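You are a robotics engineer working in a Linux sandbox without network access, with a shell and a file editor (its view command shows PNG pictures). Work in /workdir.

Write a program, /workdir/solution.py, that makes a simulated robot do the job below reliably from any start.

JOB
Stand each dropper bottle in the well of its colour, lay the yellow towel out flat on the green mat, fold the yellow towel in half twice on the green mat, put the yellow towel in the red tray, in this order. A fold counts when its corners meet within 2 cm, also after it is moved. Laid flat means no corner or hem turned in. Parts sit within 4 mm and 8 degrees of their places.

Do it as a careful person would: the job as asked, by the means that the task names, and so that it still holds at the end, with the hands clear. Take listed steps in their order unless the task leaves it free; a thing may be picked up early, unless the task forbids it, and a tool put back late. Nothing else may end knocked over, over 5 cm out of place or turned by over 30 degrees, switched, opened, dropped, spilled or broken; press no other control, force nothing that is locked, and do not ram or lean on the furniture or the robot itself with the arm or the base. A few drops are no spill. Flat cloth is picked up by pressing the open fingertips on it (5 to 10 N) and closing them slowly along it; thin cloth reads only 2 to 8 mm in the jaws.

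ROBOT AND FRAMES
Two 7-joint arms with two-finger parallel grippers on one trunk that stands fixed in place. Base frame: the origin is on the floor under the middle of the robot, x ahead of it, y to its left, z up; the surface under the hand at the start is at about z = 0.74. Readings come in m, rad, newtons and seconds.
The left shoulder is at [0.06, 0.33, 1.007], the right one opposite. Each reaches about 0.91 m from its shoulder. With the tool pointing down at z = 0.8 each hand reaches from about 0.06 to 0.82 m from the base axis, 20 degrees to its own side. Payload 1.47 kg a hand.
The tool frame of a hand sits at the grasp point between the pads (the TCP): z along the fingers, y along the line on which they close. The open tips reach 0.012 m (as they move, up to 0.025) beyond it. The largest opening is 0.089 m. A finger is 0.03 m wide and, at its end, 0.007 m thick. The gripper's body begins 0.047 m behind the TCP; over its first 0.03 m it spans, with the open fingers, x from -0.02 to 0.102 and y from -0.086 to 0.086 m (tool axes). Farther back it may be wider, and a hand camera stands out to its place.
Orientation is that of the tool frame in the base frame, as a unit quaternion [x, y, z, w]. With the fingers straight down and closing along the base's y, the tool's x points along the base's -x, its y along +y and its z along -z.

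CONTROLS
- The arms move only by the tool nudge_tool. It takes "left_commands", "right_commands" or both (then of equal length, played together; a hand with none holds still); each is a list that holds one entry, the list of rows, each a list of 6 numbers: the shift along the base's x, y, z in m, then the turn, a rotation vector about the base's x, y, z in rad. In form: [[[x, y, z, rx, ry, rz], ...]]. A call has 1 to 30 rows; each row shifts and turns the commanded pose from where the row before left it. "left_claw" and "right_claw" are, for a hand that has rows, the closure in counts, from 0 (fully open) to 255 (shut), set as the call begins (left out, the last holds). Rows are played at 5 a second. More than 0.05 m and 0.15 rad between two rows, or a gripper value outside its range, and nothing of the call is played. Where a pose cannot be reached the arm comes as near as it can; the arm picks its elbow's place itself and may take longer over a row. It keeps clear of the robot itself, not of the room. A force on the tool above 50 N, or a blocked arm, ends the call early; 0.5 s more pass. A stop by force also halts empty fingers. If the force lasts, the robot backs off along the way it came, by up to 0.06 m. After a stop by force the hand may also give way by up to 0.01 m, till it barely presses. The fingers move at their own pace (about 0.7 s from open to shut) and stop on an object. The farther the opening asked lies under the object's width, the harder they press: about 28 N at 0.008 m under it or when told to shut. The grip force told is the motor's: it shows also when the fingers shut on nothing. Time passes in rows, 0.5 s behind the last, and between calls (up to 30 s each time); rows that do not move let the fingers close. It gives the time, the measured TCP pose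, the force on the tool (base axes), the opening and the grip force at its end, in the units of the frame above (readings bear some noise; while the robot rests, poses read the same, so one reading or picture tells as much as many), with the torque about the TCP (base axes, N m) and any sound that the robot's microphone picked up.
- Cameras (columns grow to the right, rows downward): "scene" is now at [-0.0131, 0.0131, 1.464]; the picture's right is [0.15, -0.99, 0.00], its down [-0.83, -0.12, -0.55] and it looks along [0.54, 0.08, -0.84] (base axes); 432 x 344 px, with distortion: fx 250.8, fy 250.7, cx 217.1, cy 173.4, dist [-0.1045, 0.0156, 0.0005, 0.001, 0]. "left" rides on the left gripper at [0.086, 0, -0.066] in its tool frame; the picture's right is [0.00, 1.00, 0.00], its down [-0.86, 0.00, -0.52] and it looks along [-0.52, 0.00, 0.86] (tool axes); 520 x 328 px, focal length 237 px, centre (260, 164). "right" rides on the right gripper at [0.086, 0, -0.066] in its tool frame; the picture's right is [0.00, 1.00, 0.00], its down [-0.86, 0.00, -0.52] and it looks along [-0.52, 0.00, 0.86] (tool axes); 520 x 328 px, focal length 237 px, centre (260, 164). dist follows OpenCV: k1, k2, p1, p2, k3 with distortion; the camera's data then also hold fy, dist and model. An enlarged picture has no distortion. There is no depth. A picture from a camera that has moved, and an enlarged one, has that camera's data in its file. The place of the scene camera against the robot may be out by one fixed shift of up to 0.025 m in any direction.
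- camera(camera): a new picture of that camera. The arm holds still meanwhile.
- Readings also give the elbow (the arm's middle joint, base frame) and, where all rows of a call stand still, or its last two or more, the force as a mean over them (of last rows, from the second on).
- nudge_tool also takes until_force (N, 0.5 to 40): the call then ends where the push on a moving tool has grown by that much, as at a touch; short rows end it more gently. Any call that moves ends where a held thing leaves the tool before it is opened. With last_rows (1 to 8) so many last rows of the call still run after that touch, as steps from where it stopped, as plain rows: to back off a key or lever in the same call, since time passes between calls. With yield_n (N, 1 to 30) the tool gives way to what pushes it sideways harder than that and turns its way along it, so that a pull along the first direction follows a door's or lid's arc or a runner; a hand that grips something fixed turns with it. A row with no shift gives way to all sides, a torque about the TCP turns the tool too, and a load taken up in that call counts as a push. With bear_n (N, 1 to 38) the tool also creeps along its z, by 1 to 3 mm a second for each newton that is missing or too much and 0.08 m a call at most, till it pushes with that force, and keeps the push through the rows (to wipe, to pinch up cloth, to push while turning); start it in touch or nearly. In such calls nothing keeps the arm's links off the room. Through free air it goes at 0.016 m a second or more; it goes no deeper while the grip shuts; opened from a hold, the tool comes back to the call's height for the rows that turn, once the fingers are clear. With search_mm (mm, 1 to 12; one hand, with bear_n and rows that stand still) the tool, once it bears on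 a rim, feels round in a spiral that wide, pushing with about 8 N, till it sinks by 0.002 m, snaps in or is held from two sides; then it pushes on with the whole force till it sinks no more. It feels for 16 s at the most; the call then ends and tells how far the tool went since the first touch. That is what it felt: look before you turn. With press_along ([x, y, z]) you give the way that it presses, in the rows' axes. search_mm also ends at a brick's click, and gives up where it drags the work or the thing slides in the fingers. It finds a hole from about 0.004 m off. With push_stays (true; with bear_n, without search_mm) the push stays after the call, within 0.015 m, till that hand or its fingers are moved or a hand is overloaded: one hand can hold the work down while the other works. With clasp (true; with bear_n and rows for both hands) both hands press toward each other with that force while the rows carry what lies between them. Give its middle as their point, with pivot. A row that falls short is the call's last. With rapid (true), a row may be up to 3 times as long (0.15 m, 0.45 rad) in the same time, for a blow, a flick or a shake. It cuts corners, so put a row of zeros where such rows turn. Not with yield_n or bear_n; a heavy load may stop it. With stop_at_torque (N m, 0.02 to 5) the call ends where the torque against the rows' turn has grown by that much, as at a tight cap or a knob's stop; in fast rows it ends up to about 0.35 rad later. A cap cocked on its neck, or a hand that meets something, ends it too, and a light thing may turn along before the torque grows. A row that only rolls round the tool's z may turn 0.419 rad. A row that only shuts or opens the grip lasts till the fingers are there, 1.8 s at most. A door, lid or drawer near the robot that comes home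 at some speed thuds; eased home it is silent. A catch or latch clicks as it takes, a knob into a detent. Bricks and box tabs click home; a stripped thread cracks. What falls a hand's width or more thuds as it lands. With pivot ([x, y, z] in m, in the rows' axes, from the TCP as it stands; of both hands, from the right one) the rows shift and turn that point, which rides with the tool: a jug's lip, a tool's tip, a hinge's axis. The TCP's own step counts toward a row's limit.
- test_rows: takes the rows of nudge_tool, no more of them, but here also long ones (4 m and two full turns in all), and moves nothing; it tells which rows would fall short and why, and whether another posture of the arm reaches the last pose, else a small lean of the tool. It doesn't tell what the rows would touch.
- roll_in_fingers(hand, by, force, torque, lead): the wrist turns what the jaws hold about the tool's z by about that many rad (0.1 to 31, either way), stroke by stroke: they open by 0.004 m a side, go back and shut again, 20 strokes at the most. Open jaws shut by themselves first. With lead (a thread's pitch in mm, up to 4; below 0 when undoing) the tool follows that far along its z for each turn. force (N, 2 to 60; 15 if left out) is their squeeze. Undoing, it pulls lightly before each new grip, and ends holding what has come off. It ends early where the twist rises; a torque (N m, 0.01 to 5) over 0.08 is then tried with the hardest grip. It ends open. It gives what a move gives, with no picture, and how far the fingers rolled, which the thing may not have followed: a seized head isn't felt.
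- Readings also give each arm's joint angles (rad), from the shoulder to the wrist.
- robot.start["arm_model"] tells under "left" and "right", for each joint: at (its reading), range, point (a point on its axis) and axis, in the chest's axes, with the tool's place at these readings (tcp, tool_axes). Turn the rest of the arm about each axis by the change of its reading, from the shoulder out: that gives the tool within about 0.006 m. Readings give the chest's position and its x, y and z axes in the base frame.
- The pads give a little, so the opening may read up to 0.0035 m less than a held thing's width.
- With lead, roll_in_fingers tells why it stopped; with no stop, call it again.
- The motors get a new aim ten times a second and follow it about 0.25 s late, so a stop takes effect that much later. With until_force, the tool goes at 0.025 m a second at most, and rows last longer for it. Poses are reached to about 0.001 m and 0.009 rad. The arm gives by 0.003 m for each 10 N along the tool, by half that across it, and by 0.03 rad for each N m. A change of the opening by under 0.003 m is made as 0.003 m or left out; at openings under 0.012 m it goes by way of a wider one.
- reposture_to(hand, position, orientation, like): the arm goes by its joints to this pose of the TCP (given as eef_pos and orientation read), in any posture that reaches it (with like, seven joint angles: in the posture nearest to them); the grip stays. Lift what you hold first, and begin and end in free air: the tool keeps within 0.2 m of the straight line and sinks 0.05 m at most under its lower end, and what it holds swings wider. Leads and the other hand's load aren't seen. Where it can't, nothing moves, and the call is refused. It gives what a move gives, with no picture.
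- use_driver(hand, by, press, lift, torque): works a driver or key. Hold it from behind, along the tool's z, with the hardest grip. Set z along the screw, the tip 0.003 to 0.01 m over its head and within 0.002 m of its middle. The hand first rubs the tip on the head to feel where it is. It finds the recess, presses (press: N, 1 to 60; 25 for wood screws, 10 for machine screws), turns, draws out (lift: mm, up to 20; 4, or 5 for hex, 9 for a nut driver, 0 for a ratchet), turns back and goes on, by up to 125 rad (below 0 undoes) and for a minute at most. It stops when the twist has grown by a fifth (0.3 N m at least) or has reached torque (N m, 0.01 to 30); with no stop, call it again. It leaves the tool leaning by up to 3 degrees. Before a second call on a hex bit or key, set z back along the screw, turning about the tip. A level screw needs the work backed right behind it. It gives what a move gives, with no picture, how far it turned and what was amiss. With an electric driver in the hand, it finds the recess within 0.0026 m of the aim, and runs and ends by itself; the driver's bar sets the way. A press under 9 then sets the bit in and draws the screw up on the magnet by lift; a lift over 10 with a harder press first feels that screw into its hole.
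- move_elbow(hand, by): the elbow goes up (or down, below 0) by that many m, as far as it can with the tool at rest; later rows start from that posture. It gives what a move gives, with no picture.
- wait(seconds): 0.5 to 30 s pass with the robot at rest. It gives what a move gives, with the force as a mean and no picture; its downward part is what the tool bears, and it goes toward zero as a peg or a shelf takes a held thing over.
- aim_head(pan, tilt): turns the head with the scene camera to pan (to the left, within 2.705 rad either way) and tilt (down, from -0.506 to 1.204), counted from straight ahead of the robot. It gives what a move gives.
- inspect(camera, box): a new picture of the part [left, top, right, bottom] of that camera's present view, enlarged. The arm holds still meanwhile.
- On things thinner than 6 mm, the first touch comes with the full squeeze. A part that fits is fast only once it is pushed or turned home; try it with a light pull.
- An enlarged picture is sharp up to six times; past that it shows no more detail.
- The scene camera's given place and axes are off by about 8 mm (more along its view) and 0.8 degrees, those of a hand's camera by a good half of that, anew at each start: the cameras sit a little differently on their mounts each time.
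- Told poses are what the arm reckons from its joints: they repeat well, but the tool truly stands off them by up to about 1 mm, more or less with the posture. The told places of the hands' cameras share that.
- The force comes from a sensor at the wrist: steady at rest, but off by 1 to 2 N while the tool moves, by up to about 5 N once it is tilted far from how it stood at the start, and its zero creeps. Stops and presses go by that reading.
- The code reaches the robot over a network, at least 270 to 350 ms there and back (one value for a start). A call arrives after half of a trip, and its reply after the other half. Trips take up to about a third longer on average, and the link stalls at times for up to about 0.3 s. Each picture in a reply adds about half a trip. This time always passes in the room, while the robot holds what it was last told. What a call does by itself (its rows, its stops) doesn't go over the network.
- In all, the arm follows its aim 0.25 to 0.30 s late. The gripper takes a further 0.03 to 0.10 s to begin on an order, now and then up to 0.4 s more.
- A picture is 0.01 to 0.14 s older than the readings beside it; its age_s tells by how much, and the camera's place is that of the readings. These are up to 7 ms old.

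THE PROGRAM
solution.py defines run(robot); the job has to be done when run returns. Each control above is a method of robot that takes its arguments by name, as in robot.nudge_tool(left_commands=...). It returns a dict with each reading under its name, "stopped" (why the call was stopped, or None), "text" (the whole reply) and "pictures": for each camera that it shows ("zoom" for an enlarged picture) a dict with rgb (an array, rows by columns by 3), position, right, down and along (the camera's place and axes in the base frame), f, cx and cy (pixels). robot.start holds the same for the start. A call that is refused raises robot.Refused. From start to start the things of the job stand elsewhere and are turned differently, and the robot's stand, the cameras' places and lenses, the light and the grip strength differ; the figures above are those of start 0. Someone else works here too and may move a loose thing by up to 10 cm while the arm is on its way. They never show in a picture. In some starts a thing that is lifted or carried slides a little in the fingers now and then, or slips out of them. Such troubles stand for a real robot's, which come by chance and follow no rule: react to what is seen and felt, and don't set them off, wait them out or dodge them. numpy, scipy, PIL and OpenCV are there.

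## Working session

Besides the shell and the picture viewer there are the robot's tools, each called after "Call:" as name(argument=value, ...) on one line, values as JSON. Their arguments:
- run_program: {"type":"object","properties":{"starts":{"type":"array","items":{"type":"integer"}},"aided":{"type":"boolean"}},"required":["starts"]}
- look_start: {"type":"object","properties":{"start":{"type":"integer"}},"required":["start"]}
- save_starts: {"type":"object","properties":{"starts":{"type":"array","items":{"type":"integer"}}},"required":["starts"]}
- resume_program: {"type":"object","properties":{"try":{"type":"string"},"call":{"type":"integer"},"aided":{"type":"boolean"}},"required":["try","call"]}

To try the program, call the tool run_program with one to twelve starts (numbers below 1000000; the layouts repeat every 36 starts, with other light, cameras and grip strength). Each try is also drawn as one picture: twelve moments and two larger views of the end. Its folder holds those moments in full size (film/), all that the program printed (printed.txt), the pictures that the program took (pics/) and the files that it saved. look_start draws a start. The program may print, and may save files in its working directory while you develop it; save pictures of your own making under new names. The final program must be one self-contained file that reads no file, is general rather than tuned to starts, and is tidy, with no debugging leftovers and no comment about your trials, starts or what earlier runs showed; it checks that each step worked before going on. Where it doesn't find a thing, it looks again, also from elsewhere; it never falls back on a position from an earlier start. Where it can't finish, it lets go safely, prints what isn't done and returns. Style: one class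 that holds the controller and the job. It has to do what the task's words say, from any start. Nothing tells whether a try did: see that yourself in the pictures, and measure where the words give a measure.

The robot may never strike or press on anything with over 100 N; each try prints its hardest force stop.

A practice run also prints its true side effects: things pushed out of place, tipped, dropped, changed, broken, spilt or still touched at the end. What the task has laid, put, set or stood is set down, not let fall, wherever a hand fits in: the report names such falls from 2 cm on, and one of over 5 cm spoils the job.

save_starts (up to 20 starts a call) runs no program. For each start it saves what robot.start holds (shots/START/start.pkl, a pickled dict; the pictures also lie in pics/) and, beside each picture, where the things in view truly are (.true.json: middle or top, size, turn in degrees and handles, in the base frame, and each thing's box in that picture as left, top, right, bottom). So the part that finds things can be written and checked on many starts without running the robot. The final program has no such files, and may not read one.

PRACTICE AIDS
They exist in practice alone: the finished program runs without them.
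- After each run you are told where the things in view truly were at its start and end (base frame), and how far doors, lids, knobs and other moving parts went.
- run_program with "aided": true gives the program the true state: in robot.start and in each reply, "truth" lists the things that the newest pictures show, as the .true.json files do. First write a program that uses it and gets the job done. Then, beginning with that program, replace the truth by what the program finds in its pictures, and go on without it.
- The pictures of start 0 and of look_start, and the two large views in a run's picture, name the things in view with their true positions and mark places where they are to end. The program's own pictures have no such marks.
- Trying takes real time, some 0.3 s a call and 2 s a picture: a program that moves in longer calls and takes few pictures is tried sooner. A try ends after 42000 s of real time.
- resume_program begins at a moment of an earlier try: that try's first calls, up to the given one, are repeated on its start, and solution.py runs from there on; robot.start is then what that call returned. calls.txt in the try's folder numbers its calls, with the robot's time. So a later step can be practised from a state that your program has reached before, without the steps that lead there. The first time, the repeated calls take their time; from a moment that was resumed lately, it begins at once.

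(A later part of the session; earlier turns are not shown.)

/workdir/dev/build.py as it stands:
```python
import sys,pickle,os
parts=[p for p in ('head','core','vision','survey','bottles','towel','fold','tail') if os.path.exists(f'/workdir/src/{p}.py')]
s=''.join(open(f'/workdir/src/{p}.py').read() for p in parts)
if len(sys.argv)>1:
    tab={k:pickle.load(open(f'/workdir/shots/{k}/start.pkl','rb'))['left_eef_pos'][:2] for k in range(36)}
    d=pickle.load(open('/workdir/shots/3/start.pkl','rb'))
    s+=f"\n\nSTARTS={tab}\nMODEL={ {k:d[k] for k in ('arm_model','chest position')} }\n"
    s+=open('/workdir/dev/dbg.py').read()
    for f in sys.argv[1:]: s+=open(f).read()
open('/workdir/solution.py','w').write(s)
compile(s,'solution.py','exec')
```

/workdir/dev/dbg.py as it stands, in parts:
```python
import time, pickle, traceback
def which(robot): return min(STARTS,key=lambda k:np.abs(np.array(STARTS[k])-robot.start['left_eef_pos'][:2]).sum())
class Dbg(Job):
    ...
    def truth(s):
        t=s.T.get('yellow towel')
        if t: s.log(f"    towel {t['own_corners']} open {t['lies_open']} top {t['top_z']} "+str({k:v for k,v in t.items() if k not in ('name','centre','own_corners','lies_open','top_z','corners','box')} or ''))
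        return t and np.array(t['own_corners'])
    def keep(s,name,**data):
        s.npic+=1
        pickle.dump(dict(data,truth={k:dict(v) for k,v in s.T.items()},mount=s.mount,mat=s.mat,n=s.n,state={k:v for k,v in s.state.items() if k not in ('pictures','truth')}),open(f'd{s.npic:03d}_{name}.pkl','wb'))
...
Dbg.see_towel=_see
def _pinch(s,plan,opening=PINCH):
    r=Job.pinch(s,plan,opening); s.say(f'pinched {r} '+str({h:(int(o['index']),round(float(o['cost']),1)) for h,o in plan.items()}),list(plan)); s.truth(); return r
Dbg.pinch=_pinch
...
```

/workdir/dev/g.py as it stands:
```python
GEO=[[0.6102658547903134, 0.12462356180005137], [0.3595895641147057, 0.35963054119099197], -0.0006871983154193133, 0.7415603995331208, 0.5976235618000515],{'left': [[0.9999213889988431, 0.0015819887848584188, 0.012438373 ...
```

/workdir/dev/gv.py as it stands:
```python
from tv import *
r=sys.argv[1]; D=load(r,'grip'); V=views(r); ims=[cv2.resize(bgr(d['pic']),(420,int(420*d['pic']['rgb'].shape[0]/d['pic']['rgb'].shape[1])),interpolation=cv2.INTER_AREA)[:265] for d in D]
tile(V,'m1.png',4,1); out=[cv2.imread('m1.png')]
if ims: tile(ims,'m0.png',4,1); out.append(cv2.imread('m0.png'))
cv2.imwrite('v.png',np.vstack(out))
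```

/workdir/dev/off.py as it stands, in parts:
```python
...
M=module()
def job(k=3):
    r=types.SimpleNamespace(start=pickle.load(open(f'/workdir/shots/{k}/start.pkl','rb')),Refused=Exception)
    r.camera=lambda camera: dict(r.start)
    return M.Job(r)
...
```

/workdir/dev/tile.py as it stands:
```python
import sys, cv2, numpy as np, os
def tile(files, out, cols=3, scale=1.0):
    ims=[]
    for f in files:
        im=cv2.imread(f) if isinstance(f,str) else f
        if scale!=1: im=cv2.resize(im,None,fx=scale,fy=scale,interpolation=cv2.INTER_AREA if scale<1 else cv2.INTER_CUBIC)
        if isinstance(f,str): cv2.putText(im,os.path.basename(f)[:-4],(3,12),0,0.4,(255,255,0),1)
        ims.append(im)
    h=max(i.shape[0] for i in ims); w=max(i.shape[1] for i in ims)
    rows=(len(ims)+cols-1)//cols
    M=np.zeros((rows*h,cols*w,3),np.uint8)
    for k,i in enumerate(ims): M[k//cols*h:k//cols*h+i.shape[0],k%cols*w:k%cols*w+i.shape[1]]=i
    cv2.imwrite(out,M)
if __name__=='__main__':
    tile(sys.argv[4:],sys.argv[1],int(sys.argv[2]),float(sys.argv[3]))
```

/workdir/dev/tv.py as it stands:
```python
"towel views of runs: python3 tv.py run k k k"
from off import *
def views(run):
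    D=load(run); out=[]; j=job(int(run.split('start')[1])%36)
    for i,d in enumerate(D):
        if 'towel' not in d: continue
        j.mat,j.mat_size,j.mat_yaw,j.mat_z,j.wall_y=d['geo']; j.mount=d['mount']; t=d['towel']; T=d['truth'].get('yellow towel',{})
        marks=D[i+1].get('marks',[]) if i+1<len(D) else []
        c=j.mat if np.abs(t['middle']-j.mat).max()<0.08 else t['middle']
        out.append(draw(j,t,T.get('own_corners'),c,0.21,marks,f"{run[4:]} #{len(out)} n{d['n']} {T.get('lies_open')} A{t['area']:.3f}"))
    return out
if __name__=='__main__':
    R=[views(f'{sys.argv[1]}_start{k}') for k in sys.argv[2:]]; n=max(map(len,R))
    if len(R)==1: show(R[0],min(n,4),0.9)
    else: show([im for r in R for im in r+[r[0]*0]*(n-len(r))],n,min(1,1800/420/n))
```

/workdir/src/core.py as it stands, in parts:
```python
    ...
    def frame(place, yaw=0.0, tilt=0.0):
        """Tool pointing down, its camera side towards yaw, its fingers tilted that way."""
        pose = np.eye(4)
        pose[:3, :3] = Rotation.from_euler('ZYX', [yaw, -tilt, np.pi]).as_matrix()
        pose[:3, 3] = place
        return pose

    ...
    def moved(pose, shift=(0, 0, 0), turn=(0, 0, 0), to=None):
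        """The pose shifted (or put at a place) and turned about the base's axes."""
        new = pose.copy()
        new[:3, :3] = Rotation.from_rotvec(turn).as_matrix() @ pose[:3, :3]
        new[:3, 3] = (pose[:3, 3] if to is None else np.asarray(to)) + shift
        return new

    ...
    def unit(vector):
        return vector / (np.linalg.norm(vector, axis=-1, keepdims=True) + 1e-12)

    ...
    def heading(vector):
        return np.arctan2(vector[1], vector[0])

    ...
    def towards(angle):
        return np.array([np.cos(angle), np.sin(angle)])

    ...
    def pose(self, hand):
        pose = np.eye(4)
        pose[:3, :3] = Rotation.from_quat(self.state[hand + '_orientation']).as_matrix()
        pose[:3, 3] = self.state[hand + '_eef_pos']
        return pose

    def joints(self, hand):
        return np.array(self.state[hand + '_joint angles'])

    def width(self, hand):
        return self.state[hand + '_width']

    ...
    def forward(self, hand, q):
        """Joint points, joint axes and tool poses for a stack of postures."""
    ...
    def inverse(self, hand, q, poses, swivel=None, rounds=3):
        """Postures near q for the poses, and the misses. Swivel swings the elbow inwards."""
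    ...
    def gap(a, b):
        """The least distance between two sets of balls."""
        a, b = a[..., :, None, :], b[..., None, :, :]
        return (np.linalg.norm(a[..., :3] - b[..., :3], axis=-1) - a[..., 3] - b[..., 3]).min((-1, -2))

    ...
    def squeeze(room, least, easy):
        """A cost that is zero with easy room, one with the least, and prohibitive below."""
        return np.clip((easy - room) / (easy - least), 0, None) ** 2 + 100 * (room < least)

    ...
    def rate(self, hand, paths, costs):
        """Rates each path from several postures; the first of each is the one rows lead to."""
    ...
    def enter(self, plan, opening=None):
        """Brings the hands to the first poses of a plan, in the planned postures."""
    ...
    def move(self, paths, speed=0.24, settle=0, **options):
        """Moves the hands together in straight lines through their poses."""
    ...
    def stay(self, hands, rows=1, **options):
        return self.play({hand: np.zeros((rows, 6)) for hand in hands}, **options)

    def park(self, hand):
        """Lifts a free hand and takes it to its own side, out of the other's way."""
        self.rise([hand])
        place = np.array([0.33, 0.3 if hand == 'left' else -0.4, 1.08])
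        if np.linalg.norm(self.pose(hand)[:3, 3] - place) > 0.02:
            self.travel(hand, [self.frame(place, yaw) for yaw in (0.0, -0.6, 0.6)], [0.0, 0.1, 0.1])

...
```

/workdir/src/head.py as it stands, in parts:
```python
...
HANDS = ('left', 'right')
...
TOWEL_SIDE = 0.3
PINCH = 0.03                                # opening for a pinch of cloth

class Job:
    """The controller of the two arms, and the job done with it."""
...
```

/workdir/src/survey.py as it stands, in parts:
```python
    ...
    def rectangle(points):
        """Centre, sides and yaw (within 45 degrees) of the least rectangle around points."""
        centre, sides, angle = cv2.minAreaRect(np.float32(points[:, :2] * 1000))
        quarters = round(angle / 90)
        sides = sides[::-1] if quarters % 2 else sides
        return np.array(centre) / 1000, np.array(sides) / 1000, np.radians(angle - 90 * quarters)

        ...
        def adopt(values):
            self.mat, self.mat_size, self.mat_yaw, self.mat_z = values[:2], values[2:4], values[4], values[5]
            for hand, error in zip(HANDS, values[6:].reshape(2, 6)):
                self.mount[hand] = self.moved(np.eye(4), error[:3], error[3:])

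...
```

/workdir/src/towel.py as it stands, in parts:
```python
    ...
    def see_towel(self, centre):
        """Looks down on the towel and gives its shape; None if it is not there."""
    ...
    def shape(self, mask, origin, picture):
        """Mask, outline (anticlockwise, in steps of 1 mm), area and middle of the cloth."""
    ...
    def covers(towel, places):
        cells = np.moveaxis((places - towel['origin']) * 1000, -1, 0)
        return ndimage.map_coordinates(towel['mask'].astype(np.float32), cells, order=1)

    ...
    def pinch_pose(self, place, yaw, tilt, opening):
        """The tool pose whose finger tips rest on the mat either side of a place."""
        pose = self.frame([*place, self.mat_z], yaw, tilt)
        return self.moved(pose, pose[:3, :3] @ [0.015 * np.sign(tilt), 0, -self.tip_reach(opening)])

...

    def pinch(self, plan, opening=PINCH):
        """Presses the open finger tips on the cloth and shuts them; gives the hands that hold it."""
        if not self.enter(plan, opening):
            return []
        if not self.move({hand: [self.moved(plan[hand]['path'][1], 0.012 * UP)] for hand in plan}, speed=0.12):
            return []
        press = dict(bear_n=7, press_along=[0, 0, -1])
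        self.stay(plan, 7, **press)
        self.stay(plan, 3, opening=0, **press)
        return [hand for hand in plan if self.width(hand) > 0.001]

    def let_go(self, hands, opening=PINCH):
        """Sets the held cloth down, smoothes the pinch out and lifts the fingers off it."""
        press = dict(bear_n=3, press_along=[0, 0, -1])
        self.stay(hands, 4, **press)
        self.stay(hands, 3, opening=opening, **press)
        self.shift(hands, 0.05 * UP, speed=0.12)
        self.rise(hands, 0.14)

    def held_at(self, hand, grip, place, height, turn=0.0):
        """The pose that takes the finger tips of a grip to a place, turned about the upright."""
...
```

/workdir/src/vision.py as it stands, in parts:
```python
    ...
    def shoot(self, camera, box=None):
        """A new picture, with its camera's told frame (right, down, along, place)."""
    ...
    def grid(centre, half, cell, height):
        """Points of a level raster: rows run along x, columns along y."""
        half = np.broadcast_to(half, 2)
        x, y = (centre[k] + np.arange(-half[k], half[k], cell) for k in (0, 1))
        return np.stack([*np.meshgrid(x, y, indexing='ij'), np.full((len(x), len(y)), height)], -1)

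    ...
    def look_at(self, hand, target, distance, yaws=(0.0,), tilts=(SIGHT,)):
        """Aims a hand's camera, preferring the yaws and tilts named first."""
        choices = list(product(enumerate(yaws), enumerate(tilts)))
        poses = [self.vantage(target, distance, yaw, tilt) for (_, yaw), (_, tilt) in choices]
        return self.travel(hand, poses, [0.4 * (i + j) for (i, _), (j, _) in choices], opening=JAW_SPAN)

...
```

View /workdir/dev/v.png

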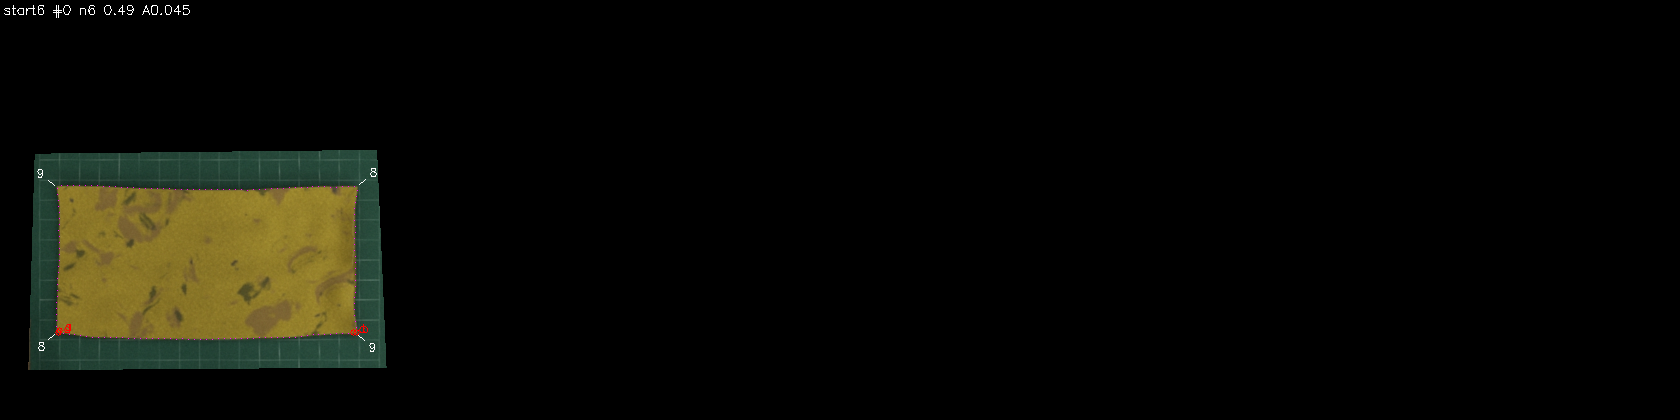

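```bash
cd /workdir; grep -h -i "other arm" runs/*/log.txt | cut -c1-330 | head; cat > dev/fake.py <<'E'
from off import *
import time
def fake(mx,my,k=3):
    j=job(k); j.mat=np.array([mx,my]); j.mat_size=np.array([.36,.36]); j.mat_yaw=0.; j.wall_y=my+0.475; j.state=dict(j.state)
    j.boxes=[(np.array([*(j.mat+[0.05,0.19]),0.7]),np.array([*(j.mat+[0.19,0.36]),0.86]))]
    for h,p,sw in (('left',[0.33,0.3,1.08],0.7),('right',[0.33,-0.4,1.08],0.0)):
        put(j,h,j.frame(p),sw)
    return j
def put(j,h,pose,sw):
    seed=np.array([-1.4*np.sign(sw),-0.6,1.4*np.sign(sw),1.9,0,1.3,0])
    q,m=j.inverse(h,seed[None],pose[None],sw,rounds=30); setq(j,h,q[0])
def setq(j,h,q):
    T=j.forward(h,q[None])[2][0]
    j.state[h+'_joint angles']=list(q); j.state[h+'_eef_pos']=list(T[:3,3]); j.state[h+'_orientation']=list(M.Rotation.from_matrix(T[:3,:3]).as_quat())
E
cat > dev/t.py <<'E'
from fake import *
from itertools import product
UP=M.UP; HANDS=M.HANDS
def test(j,c,phi,leans=(0,0.2,0.35,0.5,-0.2,-0.4)):
    line=j.towards(np.pi/2-phi); R={}
    for h,sg in zip(HANDS,(1,-1)):
        paths=[];costs=[];keys=[]
        for f,t in product((0,1),leans):
            g=j.pinch_pose(c+sg*line*0.06,j.heading(sg*line)+f*np.pi,t if f else -t,0.04)
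            paths.append([j.moved(g,0.06*UP),g,j.moved(g,0.15*UP)]); costs.append(2*abs(t)); keys.append((f,t))
        R[h]=[dict(o,key=keys[o['index']]) for o in j.rate(h,paths,costs) if o['cost']<25]
    best=None
    for a,b in product(R['left'],R['right']):
        g=j.gap(a['balls'],b['balls']).min(); c_=a['cost']+b['cost']+j.squeeze(g,0.004,0.04)
        if best is None or c_<best[0]: best=(round(c_,1),round(g,3),a['key'],b['key'])
    return best
for mx,my in ((0.41,0.025),(0.56,0.075),(0.66,0.125),(0.71,0.025)):
    j=fake(mx,my)
    for phi in (0,0.4,0.8,1.2,1.57,-0.4):
        c=j.mat-[0.0 if mx<0.6 else 0.02+0.06*(phi>1.3),0]
        print(mx,my,phi,test(j,c,phi))
E
cd dev; time python3 t.py | sed 's/np.float64//g'
```

```text
   (11 nudge_tool) right hand out of reach, approached as far as the arm can: row 3 (row 3: the arm would meet the other arm; sho
   (13 nudge_tool) right hand out of reach, approached as far as the arm can: row 2 (row 2: the arm would meet the other arm; sho
   (29 nudge_tool) left hand out of reach, approached as far as the arm can: row 2 (row 2: the arm would meet the other arm; short by 0.014 m and 0.0
   (60 nudge_tool) right hand out of reach, approached as far as the arm can: row 6 (row 6: the arm would meet the other arm; short by 0.013 m and 0.
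0.41 0.025 0 ((1.6), (0.018), (0, 0.5), (1, 0))
0.41 0.025 0.4 ((1.7), (0.018), (0, 0.5), (1, 0))
0.41 0.025 0.8 ((1.6), (0.018), (0, 0.5), (1, 0))
0.41 0.025 1.2 ((1.7), (0.008), (0, 0.35), (1, 0))
0.41 0.025 1.57 ((2.0), (0.008), (1, 0), (0, 0.35))
0.41 0.025 -0.4 ((1.8), (0.023), (0, 0.5), (0, 0))
0.56 0.075 0 ((1.7), (0.008), (1, 0), (0, 0.35))
0.56 0.075 0.4 ((1.7), (0.008), (0, 0.35), (1, 0))
0.56 0.075 0.8 ((1.8), (0.008), (0, 0.35), (1, 0))
0.56 0.075 1.2 ((1.8), (0.018), (1, 0), (0, 0.5))
0.56 0.075 1.57 ((2.0), (0.008), (0, 0.35), (1, 0))
0.56 0.075 -0.4 ((1.7), (0.034), (0, 0.35), (0, 0.35))
0.66 0.125 0 ((1.5), (0.023), (0, 0), (0, 0.5))
0.66 0.125 0.4 ((1.5), (0.023), (0, 0), (0, 0.5))
0.66 0.125 0.8 ((1.7), (0.023), (0, 0), (0, 0.5))
0.66 0.125 1.2 ((102.8), (-0.013), (1, 0), (1, 0.2))
0.66 0.125 1.57 ((1.7), (0.023), (0, 0), (0, 0.5))
0.66 0.125 -0.4 None
0.71 0.025 0 ((1.5), (0.023), (0, 0), (0, 0.5))
0.71 0.025 0.4 ((2.3), (0.023), (0, 0), (0, 0.5))
0.71 0.025 0.8 ((103.4), (0.002), (0, -0.4), (0, 0.5))
0.71 0.025 1.2 ((104.4), (0.002), (0, -0.4), (0, 0.5))
0.71 0.025 1.57 ((3.0), (0.005), (1, -0.2), (0, 0.5))
0.71 0.025 -0.4 None
real	0m13.476s
user	0m12.841s
sys	0m0.082s
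```

```bash
cd /workdir; cat > src/fold.py <<'E'

    # ---------------------------------------------------------------- folding

    def corners(self, towel):
        """The four corners of a squarish outline: near left, far left, far right, near right."""
        yaw = self.rectangle(towel['outline'])[2]
        return np.array([towel['outline'][np.argmax(towel['outline'] @ self.towards(yaw + angle))]
                         for angle in np.radians([135, 45, -45, -135])])

    def crease_ends(self, towel, first, offset):
        """Where a line that halves two opposite sides, moved by an offset, meets the outline."""
        corners = np.roll(self.corners(towel), -first, 0)
        a, b = (corners[0] + corners[1]) / 2 + offset, (corners[2] + corners[3]) / 2 + offset
        line = a + np.linspace(-0.2, 1.2, 400)[:, None] * (b - a)
        return line[self.covers(towel, line) > 0.5][[0, -1]]

    def fold_plan(self, ends, leans, centre, way):
        """Plans to lift the towel by both ends of its crease, left hand's first, and lay it down.

        The halves hang side by side and are drawn along way, till their middle lies on centre.
        """
        middle = ends.mean(0)
        across = np.array([-way[1], way[0]])
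        turn = np.arcsin(self.unit(ends[0] - ends[1]) @ -way * np.sign(across @ (ends[0] - ends[1])) * -1)
        turn = self.heading(across * np.sign(across @ (ends[0] - ends[1]))) - self.heading(ends[0] - ends[1])
        turn = (turn + np.pi) % (2 * np.pi) - np.pi
        spin = Rotation.from_euler('z', turn).as_matrix()[:2, :2]
        choices = {}
        for hand, end, options in zip(HANDS, ends, leans):
            out = self.unit(end - middle)
            paths, costs = [], []
            for flip, (rank, lean) in product((1, -1), enumerate(options)):
                grip = self.pinch_pose(end - out * (0.016 - 0.008 * np.sign(lean)), self.heading(flip * out), -flip * lean, PINCH)
                held = grip[:2, 3] + 0.025 * grip[:2, 2]
                path = [self.moved(grip, [*(0.03 * out), 0.08]), self.moved(grip, 0.02 * UP), grip,
                        self.held_at(hand, grip, held, 0.15)]
                path += [self.held_at(hand, grip, centre + along * way + spin @ (held - middle), height, turn)
                         for along, height in ((-0.11, 0.15), (-0.06, 0.11), (0.025, 0.04), (0.058, 0.008))]
                paths.append(path)
                costs.append(0.5 * rank)
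            choices[hand] = (paths, costs)
        return self.plan(choices)

    def fold(self, plan, way):
        """Carries out a fold_plan; False if the cloth got away."""
        paths = {hand: plan[hand]['path'] for hand in HANDS}
        if len(self.pinch(plan)) < 2:
            self.let_go(HANDS)
            return False
        self.move({hand: paths[hand][3:5] for hand in HANDS}, speed=0.15, settle=2)
        self.watch('up')
        self.move({hand: paths[hand][5:] for hand in HANDS}, speed=0.12)
        self.watch('laid')
        self.stay(HANDS, 2, opening=0.022)
        self.move({hand: [self.moved(self.pose(hand), [*(0.02 * way), 0.004]),
                          self.moved(self.pose(hand), [*(0.04 * way), 0.04])] for hand in HANDS}, speed=0.08)
        self.move({hand: [self.moved(self.pose(hand), paths[hand][0][:3, 3] - paths[hand][2][:3, 3])] for hand in HANDS})
        return True

    def fold_once(self, towel):
        way = -self.towards(self.mat_yaw)
        ends = self.crease_ends(towel, 0, -0.004 * way)
        plan = self.fold_plan(ends, [(0, 0.2, -0.2, 0.35)] * 2, self.mat + way * np.clip(self.mat[0] - 0.55, 0, 0.09), way)
        return plan is not None and self.fold(plan, way)

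    def fold_again(self, towel):
        way = self.towards(self.mat_yaw - np.pi / 2)
        ends = self.crease_ends(towel, 1, -0.005 * way)
        plan = self.fold_plan(ends, [(0, -0.15), (0.45, 0.55, 0.65)], towel['middle'] - 0.02 * way, way)
        return plan is not None and self.fold(plan, way)
E
sed -i '/np.arcsin(self.unit(ends/d' src/fold.py
sed -i 's/^PINCH = 0.03 /PINCH = 0.04 /' src/head.py
python3 - <<'E'
import re
p='/workdir/src/towel.py'; s=open(p).read()
old=s[s.index("    def pinch(self"):s.index("    def let_go")]
new='''    def pinch(self, plan, opening=PINCH, force=9):
        """Presses the open finger tips on the cloth and shuts them; gives the hands that hold it."""
        if not (self.enter(plan, opening) and self.move({hand: plan[hand]['path'][1:2] for hand in plan}, speed=0.15)):
            return []
        press = dict(bear_n=force, press_along=[0, 0, -1])
        self.stay(plan, 8, **press)
        self.stay(plan, 3, opening=0, **press)
        return [hand for hand in plan if self.width(hand) > 0.001]

'''
open(p,'w').write(s.replace(old,new))
E
cat > dev/t.py <<'E'
from fake import *
M.Job.fold=lambda s,plan,way: {h:(int(o['index']),round(float(o['cost']),1)) for h,o in plan.items()}|{'gap':round(float(s.gap(plan['left']['balls'],plan['right']['balls']).min()),3)}
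def towel(j,c,size):
    P=j.grid(c,0.2,0.001,0); return j.shape((np.abs(P[...,:2]-c)<np.array(size)/2).all(-1),P[0,0,:2],None)
for mx,my in ((0.41,0.025),(0.56,0.075),(0.61,0.125),(0.66,0.125),(0.66,0.025),(0.71,0.025)):
    j=fake(mx,my)
    print(mx,my,j.fold_once(towel(j,j.mat-[0.02,0],(0.3,0.3))),j.fold_again(towel(j,j.mat-[np.clip(mx-0.55,0,0.09),0],(0.15,0.3))))
E
cd dev; time python3 t.py
```

```text
0.41 0.025 {'right': (4, 0.2), 'left': (4, 0.4), 'gap': 0.052} {'right': (0, 0.4), 'left': (0, 0.3), 'gap': 0.021}
0.56 0.075 {'right': (4, 0.1), 'left': (4, 0.1), 'gap': 0.052} {'right': (2, 1.3), 'left': (0, 0.3), 'gap': 0.029}
0.61 0.125 {'right': (4, 0.1), 'left': (4, 0.1), 'gap': 0.052} {'left': (0, 0.1), 'right': (0, 0.1), 'gap': 0.021}
0.66 0.125 {'right': (4, 0.1), 'left': (4, 0.1), 'gap': 0.052} {'left': (0, 0.1), 'right': (0, 0.1), 'gap': 0.021}
0.66 0.025 {'right': (4, 0.1), 'left': (0, 0.1), 'gap': 0.088} {'right': (2, 1.1), 'left': (0, 0.3), 'gap': 0.02}
0.71 0.025 {'right': (4, 0.1), 'left': (0, 0.2), 'gap': 0.088} {'right': (2, 1.1), 'left': (0, 1.4), 'gap': 0.006}
real	0m7.602s
user	0m7.437s
sys	0m0.167s
```

```bash
cd /workdir; cat >> src/fold.py <<'E'

    def carry_plan(self, towel, tray, tray_yaw):
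        """Plans to pinch the folded towel's spine and to lay it into the tray."""
        corners = self.corners(towel)
        out = self.unit(corners[2:].mean(0) - corners[:2].mean(0))
        end = self.crease_ends(towel, 0, 0)[1]
        paths, costs = [], []
        for flip, lean, quarter in product((1, -1), (0, 0.25, -0.25), range(4)):
            grip = self.pinch_pose(end - out * (0.016 - 0.008 * np.sign(lean)), self.heading(flip * out), -flip * lean, PINCH)
            way = self.towards(tray_yaw + quarter * np.pi / 2)
            turn = (self.heading(way) - self.heading(out) + np.pi) % (2 * np.pi) - np.pi
            path = [self.moved(grip, 0.08 * UP), self.moved(grip, 0.02 * UP), grip]
            path += [self.held_at('right', grip, end - 0.07 * out, height) for height in (0.12, 0.2)]
            path += [self.held_at('right', grip, tray + along * way, height, turn)
                     for along, height in ((-0.04, 0.2), (-0.04, 0.15), (0.035, 0.05), (0.06, 0.012))]
            paths.append(path)
            costs.append(3 * abs(lean) + 0.3 * abs(turn) + 6 * abs(path[-1][2, 1]) + 2 * abs(path[-1][2, 0]))
        return self.plan({'right': (paths, costs)})

    def carry(self, plan):
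        path = plan['right']['path']
        if not self.pinch(plan, force=10):
            return False
        self.move({'right': path[3:7]}, speed=0.2, settle=2)
        self.watch('over tray')
        self.move({'right': path[7:]}, speed=0.12)
        self.watch('laid')
        self.let_go(['right'], PINCH + 0.01)
        return True
E
cat > dev/x6.py <<'E'
class X(Dbg):
    def close(s,p):
        if s.look_at('right',[*p,s.mat_z],0.25,(0,0.5,-0.5),(0.9,0.7,0.5)): s.keep('grip',pic=s.shoot('right'))
    def watch(s,name):
        Dbg.watch(s,name)
        if name!='laid': s.keep('grip',pic=s.shoot('right'))
    def go(s):
        s.adopt(*GEO); s.boxes=[(np.array([*(s.mat+[0.05,0.19]),0.7]),np.array([*(s.mat+[0.19,0.36]),0.86]))]
        t=s.see_towel(s.mat); s.fold_once(t)
        t=s.see_towel(s.mat-[0.05,0]); s.park('right'); s.fold_again(t)
        t=s.see_towel(s.mat-[0.05,0]); s.close(t['middle'])
        s.carry(s.carry_plan(t,np.array([0.812,-0.208]),np.radians(-84)))
        s.close(np.array([0.812,-0.208])); s.truth()
E
sed -i 's/def _pinch(s,plan,opening=PINCH):/def _pinch(s,plan,*a,**k):/; s/r=Job.pinch(s,plan,opening)/r=Job.pinch(s,plan,*a,**k)/' dev/dbg.py
python3 dev/build.py dev/g.py dev/x6.py
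```

```text
(no output)
```

Call:
resume_program(try="011_start6", call=122, aided=true)

```text
start 6: the program ran to its end; ended at 383 s after 58 calls; force stops 0; side effects: none; picture: runs/016_start6/film.png
truly, at the start (base frame, m): red dropper bottle middle [0.424, 0.382, 0.778], turned -132.0 degrees; orange dropper bottle middle [0.581, 0.364, 0.778], turned -59.0 degrees; yellow dropper bottle middle [0.522, 0.394, 0.778], turned 161.0 degrees; green dropper bottle middle [0.426, 0.328, 0.778], turned -48.0 degrees; teal dropper bottle middle [0.497, 0.45, 0.778], turned -10.0 degrees; blue dropper bottle middle [0.484, 0.503, 0.778], turned -91.0 degrees; purple dropper bottle middle [0.451, 0.444, 0.778], turned 84.0 degrees; pink dropper bottle middle [0.58, 0.492, 0.778], turned -22.0 degrees; brown dropper bottle middle [0.482, 0.345, 0.778], turned 154.0 degrees; black dropper bottle middle [0.416, 0.275, 0.778], turned 25.0 degrees; white dropper bottle middle [0.531, 0.507, 0.778], turned 52.0 degrees; yellow towel middle [0.515, -0.177, 0.758], its own corners [[0.456, -0.272, 0.741], [0.517, -0.233, 0.741], [0.519, -0.157, 0.769], [0.452, -0.13, 0.759]], 20% lying open; green mat top [0.61, 0.125, 0.742], turned -90.0 degrees; red tray top [0.812, -0.208, 0.744], turned -84.0 degrees
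truly, at the end (base frame, m): red dropper bottle middle [0.424, 0.382, 0.778], turned -132.0 degrees; orange dropper bottle middle [0.581, 0.364, 0.778], turned -59.0 degrees; yellow dropper bottle middle [0.522, 0.394, 0.778], turned 161.0 degrees; green dropper bottle middle [0.426, 0.328, 0.778], turned -48.0 degrees; teal dropper bottle middle [0.497, 0.45, 0.778], turned -10.0 degrees; blue dropper bottle middle [0.484, 0.503, 0.778], turned -91.0 degrees; purple dropper bottle middle [0.451, 0.444, 0.778], turned 84.0 degrees; brown dropper bottle middle [0.482, 0.345, 0.778], turned 154.0 degrees; black dropper bottle middle [0.416, 0.275, 0.778], turned 25.0 degrees; white dropper bottle middle [0.531, 0.507, 0.778], turned 52.0 degrees; yellow towel middle [0.815, -0.203, 0.763], its own corners [[0.807, -0.27, 0.746], [0.803, -0.246, 0.745], [0.734, -0.101, 0.787], [0.888, -0.153, 0.745]], 28% lying open; green mat top [0.61, 0.125, 0.742], turned -90.0 degrees; red tray top [0.811, -0.208, 0.744], turned -84.0 degrees; red tray middle [0.811, -0.208, 0.754], turned -84.0 degrees
```

```bash
cd /workdir; cut -c1-300 runs/016_start6/log.txt; cd dev; python3 gv.py 016_start6
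```

```text
[5 t=260 r=13] seen area 0.0873
    towel [[0.764, 0.265, 0.743], [0.781, -0.03, 0.745], [0.496, -0.042, 0.748], [0.474, 0.249, 0.743]] open 0.98 top 0.753 
[10 t=279 r=147] pinched ['right', 'left'] {'right': (4, 0.1), 'left': (4, 0.1)} | r [0.6432, -0.0181, 0.7684] F[-2.2, -0.3, 9.7] w0.0031 | l [0.6234, 0.2413, 0.7691] F[-2.7, -0.2, 8.2] w0.0031
    towel [[0.75, 0.266, 0.743], [0.771, -0.028, 0.746], [0.513, -0.044, 0.746], [0.493, 0.253, 0.743]] open 0.89 top 0.76 
[11 t=282 r=190] up | l [0.6588, 0.2569, 0.9106] F[-0.6, 0.1, 0.0] w0.0027 | r [0.658, -0.0096, 0.9094] F[-0.4, 0.0, 0.3] w0.0027
    towel [[0.664, 0.271, 0.753], [0.671, -0.023, 0.755], [0.645, -0.019, 0.753], [0.655, 0.274, 0.754]] open 0.08 top 0.899 
[13 t=286 r=239] laid | l [0.4919, 0.2558, 0.7749] F[-0.5, 0.0, 0.4] w0.0027 | r [0.4913, -0.007, 0.7747] F[0.3, 0.0, 0.3] w0.0027
    towel [[0.623, 0.272, 0.744], [0.623, -0.023, 0.755], [0.622, -0.023, 0.745], [0.62, 0.275, 0.744]] open 0.48 top 0.764 
[21 t=298 r=301] seen area 0.0451
    towel [[0.623, 0.272, 0.744], [0.623, -0.023, 0.754], [0.622, -0.023, 0.744], [0.62, 0.275, 0.744]] open 0.51 top 0.755 
[29 t=323 r=459] pinched ['right', 'left'] {'right': (2, 1.3), 'left': (0, 0.3)} | r [0.486, 0.1322, 0.7719] F[0.5, 2.2, 8.6] w0.0044 | l [0.6161, 0.1263, 0.7699] F[0.1, -1.7, 8.0] w0.0031
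    towel [[0.626, 0.255, 0.743], [0.622, -0.007, 0.753], [0.617, -0.016, 0.745], [0.617, 0.269, 0.745]] open 0.47 top 0.762 
[30 t=326 r=509] up | l [0.6107, 0.2563, 0.9103] F[-0.7, 0.1, 0.1] w0.0027 | r [0.4822, 0.2511, 0.9129] F[1.0, 1.2, -0.3] w0.0041
    towel [[0.621, 0.274, 0.753], [0.617, 0.228, 0.753], [0.582, 0.202, 0.743], [0.568, 0.208, 0.743]] open 0.11 top 0.899 
[32 t=330 r=568] laid | l [0.6132, 0.0865, 0.7741] F[-0.5, 0.4, 0.3] w0.0027 | r [0.4835, 0.0873, 0.7792] F[0.9, 1.2, 0.2] w0.0041
    towel [[0.624, 0.219, 0.745], [0.618, 0.22, 0.743], [0.579, 0.201, 0.743], [0.567, 0.208, 0.743]] open 0.26 top 0.779 
[42 t=347 r=638] seen area 0.0247
    towel [[0.624, 0.219, 0.745], [0.618, 0.22, 0.743], [0.579, 0.201, 0.743], [0.567, 0.208, 0.743]] open 0.29 top 0.775 
[49 t=366 r=792] pinched ['right'] {'right': (15, 0.7)} | r [0.5559, 0.0885, 0.7698] F[-2.4, -0.5, 10.0] w0.0061
    towel [[0.624, 0.209, 0.748], [0.619, 0.22, 0.743], [0.579, 0.201, 0.743], [0.567, 0.208, 0.743]] open 0.26 top 0.778 
[50 t=371 r=867] over tray | l [0.3296, 0.3004, 1.0796] F[-0.5, 0.2, 0.4] w0.0221 | r [0.8387, -0.208, 0.9141] F[0.6, 0.6, -0.2] w0.0024
    towel [[0.852, -0.249, 0.802], [0.797, -0.244, 0.745], [0.731, -0.098, 0.787], [0.887, -0.153, 0.749]] open 0.29 top 0.917 
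[52 t=374 r=902] laid | l [0.3297, 0.3003, 1.0796] F[-0.5, 0.2, 0.3] w0.0221 | r [0.7519, -0.2146, 0.7806] F[0.6, -0.4, 3.6] w0.0024
    towel [[0.802, -0.27, 0.747], [0.797, -0.246, 0.745], [0.733, -0.1, 0.787], [0.888, -0.153, 0.745]] open 0.26 top 0.806 
    towel [[0.807, -0.27, 0.746], [0.803, -0.246, 0.745], [0.734, -0.101, 0.787], [0.888, -0.153, 0.745]] open 0.28 top 0.813 
```

View /workdir/dev/v.png

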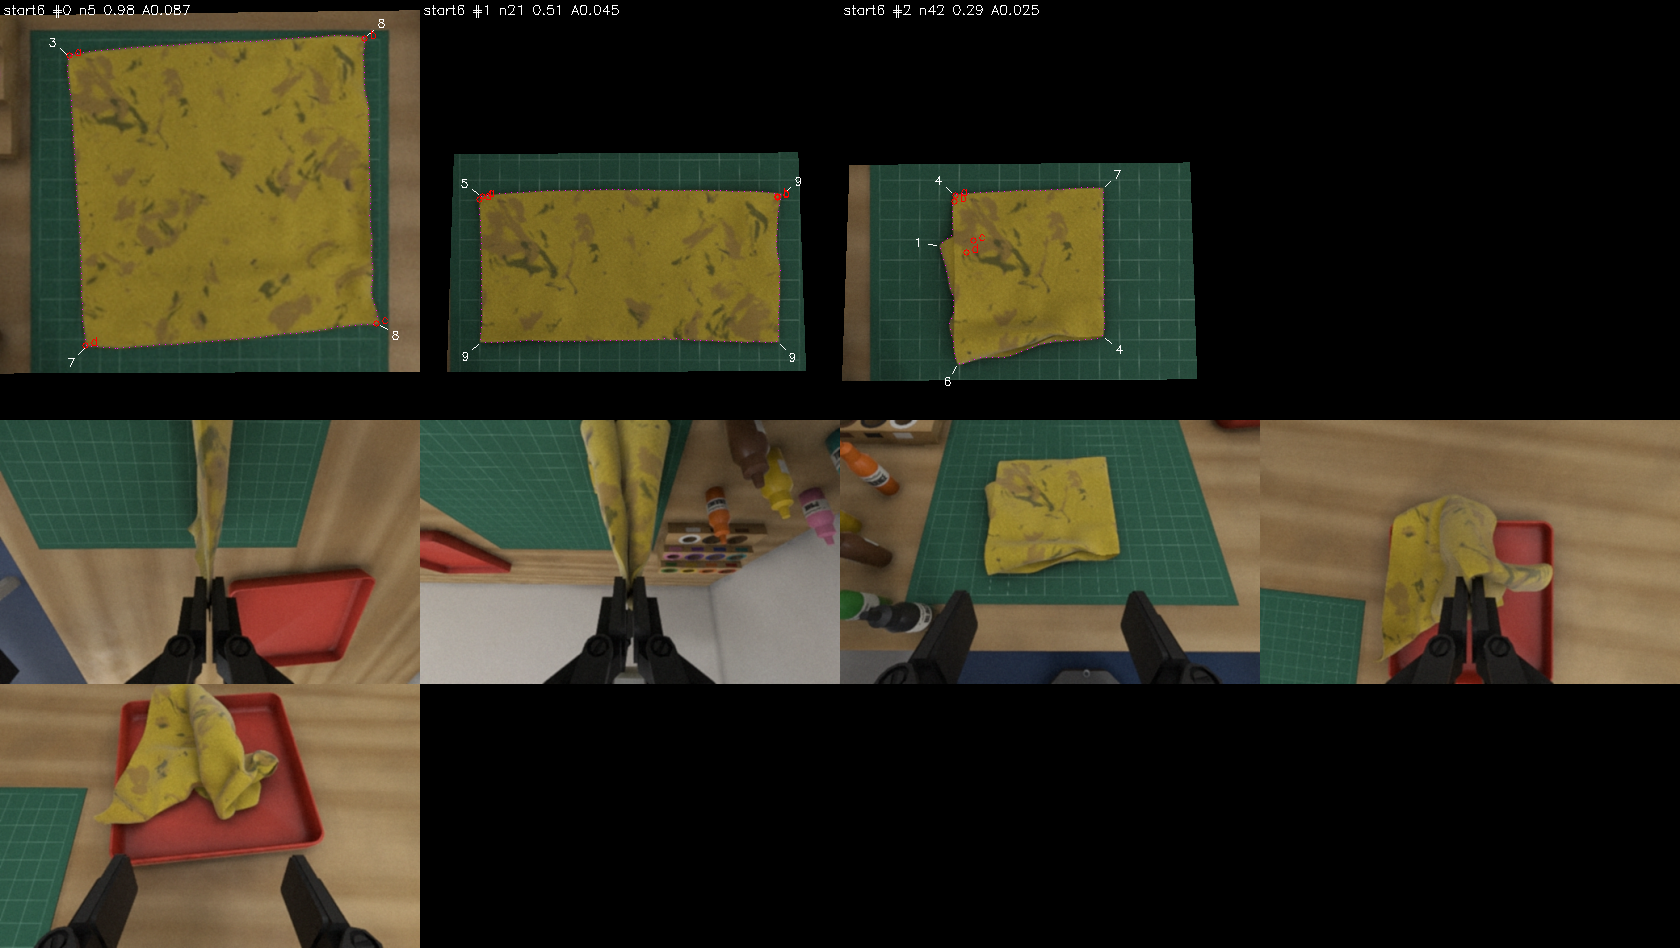

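```bash
cd /workdir
python3 - <<'E'
p='/workdir/src/fold.py'; s=open(p).read()
s=s.replace("""        way = -self.towards(self.mat_yaw)
        ends = self.crease_ends(towel, 0, -0.004 * way)
        plan = self.fold_plan(ends, [(0, 0.2, -0.2, 0.35)] * 2, self.mat + way * np.clip(self.mat[0] - 0.55, 0, 0.09), way)""","""        way = self.towards(self.mat_yaw)
        ends = self.crease_ends(towel, 0, -0.0085 * way)
        plan = self.fold_plan(ends, [(0, 0.2, -0.2, 0.35)] * 2, self.mat - way * np.clip(self.mat[0] - 0.55, 0, 0.09), way)""")
s=s.replace("end - out * (0.016 - 0.008 * np.sign(lean)), self.heading(flip * out), -flip * lean, PINCH)\n                held","end - out * (0.016 - 0.012 * np.sign(lean)), self.heading(flip * out), -flip * lean, PINCH)\n                held")
open(p,'w').write(s)
E
cat > dev/x6.py <<'E'
class X(Dbg):
    def close(s,p):
        if s.look_at('right',[*p,s.mat_z],0.2,(0,0.5,-0.5),(0.7,0.9,0.5)): s.keep('grip',pic=s.shoot('right',[100,20,420,222]))
    def watch(s,name):
        Dbg.watch(s,name)
        if name!='laid': s.keep('grip',pic=s.shoot('right'))
    def go(s):
        s.adopt(*GEO); s.boxes=[(np.array([*(s.mat+[0.05,0.19]),0.7]),np.array([*(s.mat+[0.19,0.36]),0.86]))]
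        t=s.see_towel(s.mat); s.fold_once(t)
        t=s.see_towel(s.mat-[0.05,0]); s.close(t['middle']); s.park('right'); s.fold_again(t)
        t=s.see_towel(s.mat-[0.05,0]); s.close(t['middle'])
E
python3 dev/build.py dev/g.py dev/x6.py
```

```text
(no output)
```

Call:
resume_program(try="011_start6", call=122, aided=true)

```text
start 6: the program ran to its end; ended at 360 s after 47 calls; force stops 0; side effects: none; picture: runs/017_start6/film.png
truly, at the start (base frame, m): red dropper bottle middle [0.424, 0.382, 0.778], turned -132.0 degrees; orange dropper bottle middle [0.581, 0.364, 0.778], turned -59.0 degrees; yellow dropper bottle middle [0.522, 0.394, 0.778], turned 161.0 degrees; green dropper bottle middle [0.426, 0.328, 0.778], turned -48.0 degrees; teal dropper bottle middle [0.497, 0.45, 0.778], turned -10.0 degrees; blue dropper bottle middle [0.484, 0.503, 0.778], turned -91.0 degrees; purple dropper bottle middle [0.451, 0.444, 0.778], turned 84.0 degrees; pink dropper bottle middle [0.58, 0.492, 0.778], turned -22.0 degrees; brown dropper bottle middle [0.482, 0.345, 0.778], turned 154.0 degrees; black dropper bottle middle [0.416, 0.275, 0.778], turned 25.0 degrees; white dropper bottle middle [0.531, 0.507, 0.778], turned 52.0 degrees; yellow towel middle [0.515, -0.177, 0.758], its own corners [[0.456, -0.272, 0.741], [0.517, -0.233, 0.741], [0.519, -0.157, 0.769], [0.452, -0.13, 0.759]], 20% lying open; green mat top [0.61, 0.125, 0.742], turned -90.0 degrees; red tray top [0.812, -0.208, 0.744], turned -84.0 degrees
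truly, at the end (base frame, m): red dropper bottle middle [0.424, 0.382, 0.778], turned -132.0 degrees; orange dropper bottle middle [0.581, 0.364, 0.778], turned -59.0 degrees; yellow dropper bottle middle [0.522, 0.394, 0.778], turned 161.0 degrees; green dropper bottle middle [0.426, 0.328, 0.778], turned -48.0 degrees; teal dropper bottle middle [0.497, 0.45, 0.778], turned -10.0 degrees; blue dropper bottle middle [0.484, 0.503, 0.778], turned -91.0 degrees; purple dropper bottle middle [0.451, 0.444, 0.778], turned 84.0 degrees; brown dropper bottle middle [0.482, 0.345, 0.778], turned 154.0 degrees; black dropper bottle middle [0.416, 0.275, 0.778], turned 25.0 degrees; white dropper bottle middle [0.531, 0.507, 0.778], turned 52.0 degrees; yellow towel middle [0.547, 0.141, 0.751], its own corners [[0.473, 0.217, 0.743], [0.486, 0.214, 0.743], [0.491, 0.141, 0.743], [0.51, 0.23, 0.743]], 27% lying open; green mat top [0.61, 0.125, 0.742], turned -90.0 degrees; red tray top [0.812, -0.208, 0.744], turned -84.0 degrees; bottle stand middle [0.73, 0.4, 0.767], turned -90.0 degrees
```

```bash
cd /workdir; cut -c1-300 runs/017_start6/log.txt; cd dev; python3 gv.py 017_start6
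```

```text
[5 t=260 r=11] seen area 0.0873
    towel [[0.764, 0.265, 0.743], [0.781, -0.03, 0.745], [0.496, -0.042, 0.748], [0.474, 0.249, 0.743]] open 0.98 top 0.753 
[10 t=278 r=103] pinched ['right', 'left'] {'right': (0, 0.1), 'left': (4, 0.1)} | r [0.6331, -0.0189, 0.7686] F[0.2, -1.2, 9.8] w0.0027 | l [0.6126, 0.2397, 0.769] F[-3.0, -0.2, 8.9] w0.002
    towel [[0.751, 0.267, 0.743], [0.766, -0.029, 0.745], [0.508, -0.04, 0.747], [0.497, 0.256, 0.743]] open 0.89 top 0.758 
[11 t=282 r=140] up | l [0.4391, 0.2559, 0.9112] F[-0.4, -0.1, 0.2] w0.002 | r [0.4373, -0.0065, 0.9084] F[-0.1, 0.0, 0.2] w0.0027
    towel [[0.464, 0.265, 0.743], [0.437, -0.027, 0.754], [0.412, -0.01, 0.754], [0.431, 0.281, 0.773]] open 0.11 top 0.895 
[13 t=286 r=188] laid | l [0.6087, 0.2563, 0.7743] F[-0.5, -0.3, 0.7] w0.002 | r [0.6072, -0.0063, 0.7748] F[-0.4, -0.1, 0.3] w0.0027
    towel [[0.463, 0.265, 0.743], [0.48, -0.03, 0.743], [0.476, -0.014, 0.75], [0.5, 0.282, 0.743]] open 0.5 top 0.763 
[21 t=298 r=253] seen area 0.0457
    towel [[0.463, 0.265, 0.743], [0.481, -0.03, 0.743], [0.476, -0.014, 0.751], [0.5, 0.282, 0.743]] open 0.51 top 0.758 
[31 t=328 r=451] pinched ['left', 'right'] {'left': (2, 0.6), 'right': (0, 0.3)} | l [0.6039, 0.1281, 0.7694] F[-1.7, 2.0, 8.5] w0.0071 | r [0.4753, 0.1247, 0.7722] F[1.3, 1.2, 8.2] w0.0065
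    towel [[0.464, 0.252, 0.743], [0.476, -0.01, 0.743], [0.474, 0.005, 0.752], [0.502, 0.27, 0.743]] open 0.46 top 0.762 
[32 t=332 r=501] up | l [0.6, 0.2552, 0.9107] F[-0.6, 0.3, -0.1] w0.0024 | r [0.4718, 0.2527, 0.914] F[0.6, 0.8, -0.1] w0.0041
    towel [[0.462, 0.264, 0.754], [0.471, 0.261, 0.751], [0.463, 0.237, 0.775], [0.5, 0.278, 0.745]] open 0.09 top 0.902 
[34 t=335 r=557] laid | l [0.6048, 0.0874, 0.7795] F[-1.7, 3.7, 8.9] w0.0027 | r [0.4754, 0.087, 0.7798] F[2.0, 0.1, 1.8] w0.0041
    towel [[0.471, 0.219, 0.743], [0.484, 0.215, 0.743], [0.492, 0.141, 0.743], [0.507, 0.232, 0.743]] open 0.26 top 0.772 
[44 t=355 r=663] seen area 0.0241
    towel [[0.473, 0.217, 0.743], [0.486, 0.214, 0.743], [0.491, 0.141, 0.743], [0.51, 0.23, 0.743]] open 0.27 top 0.773 
```

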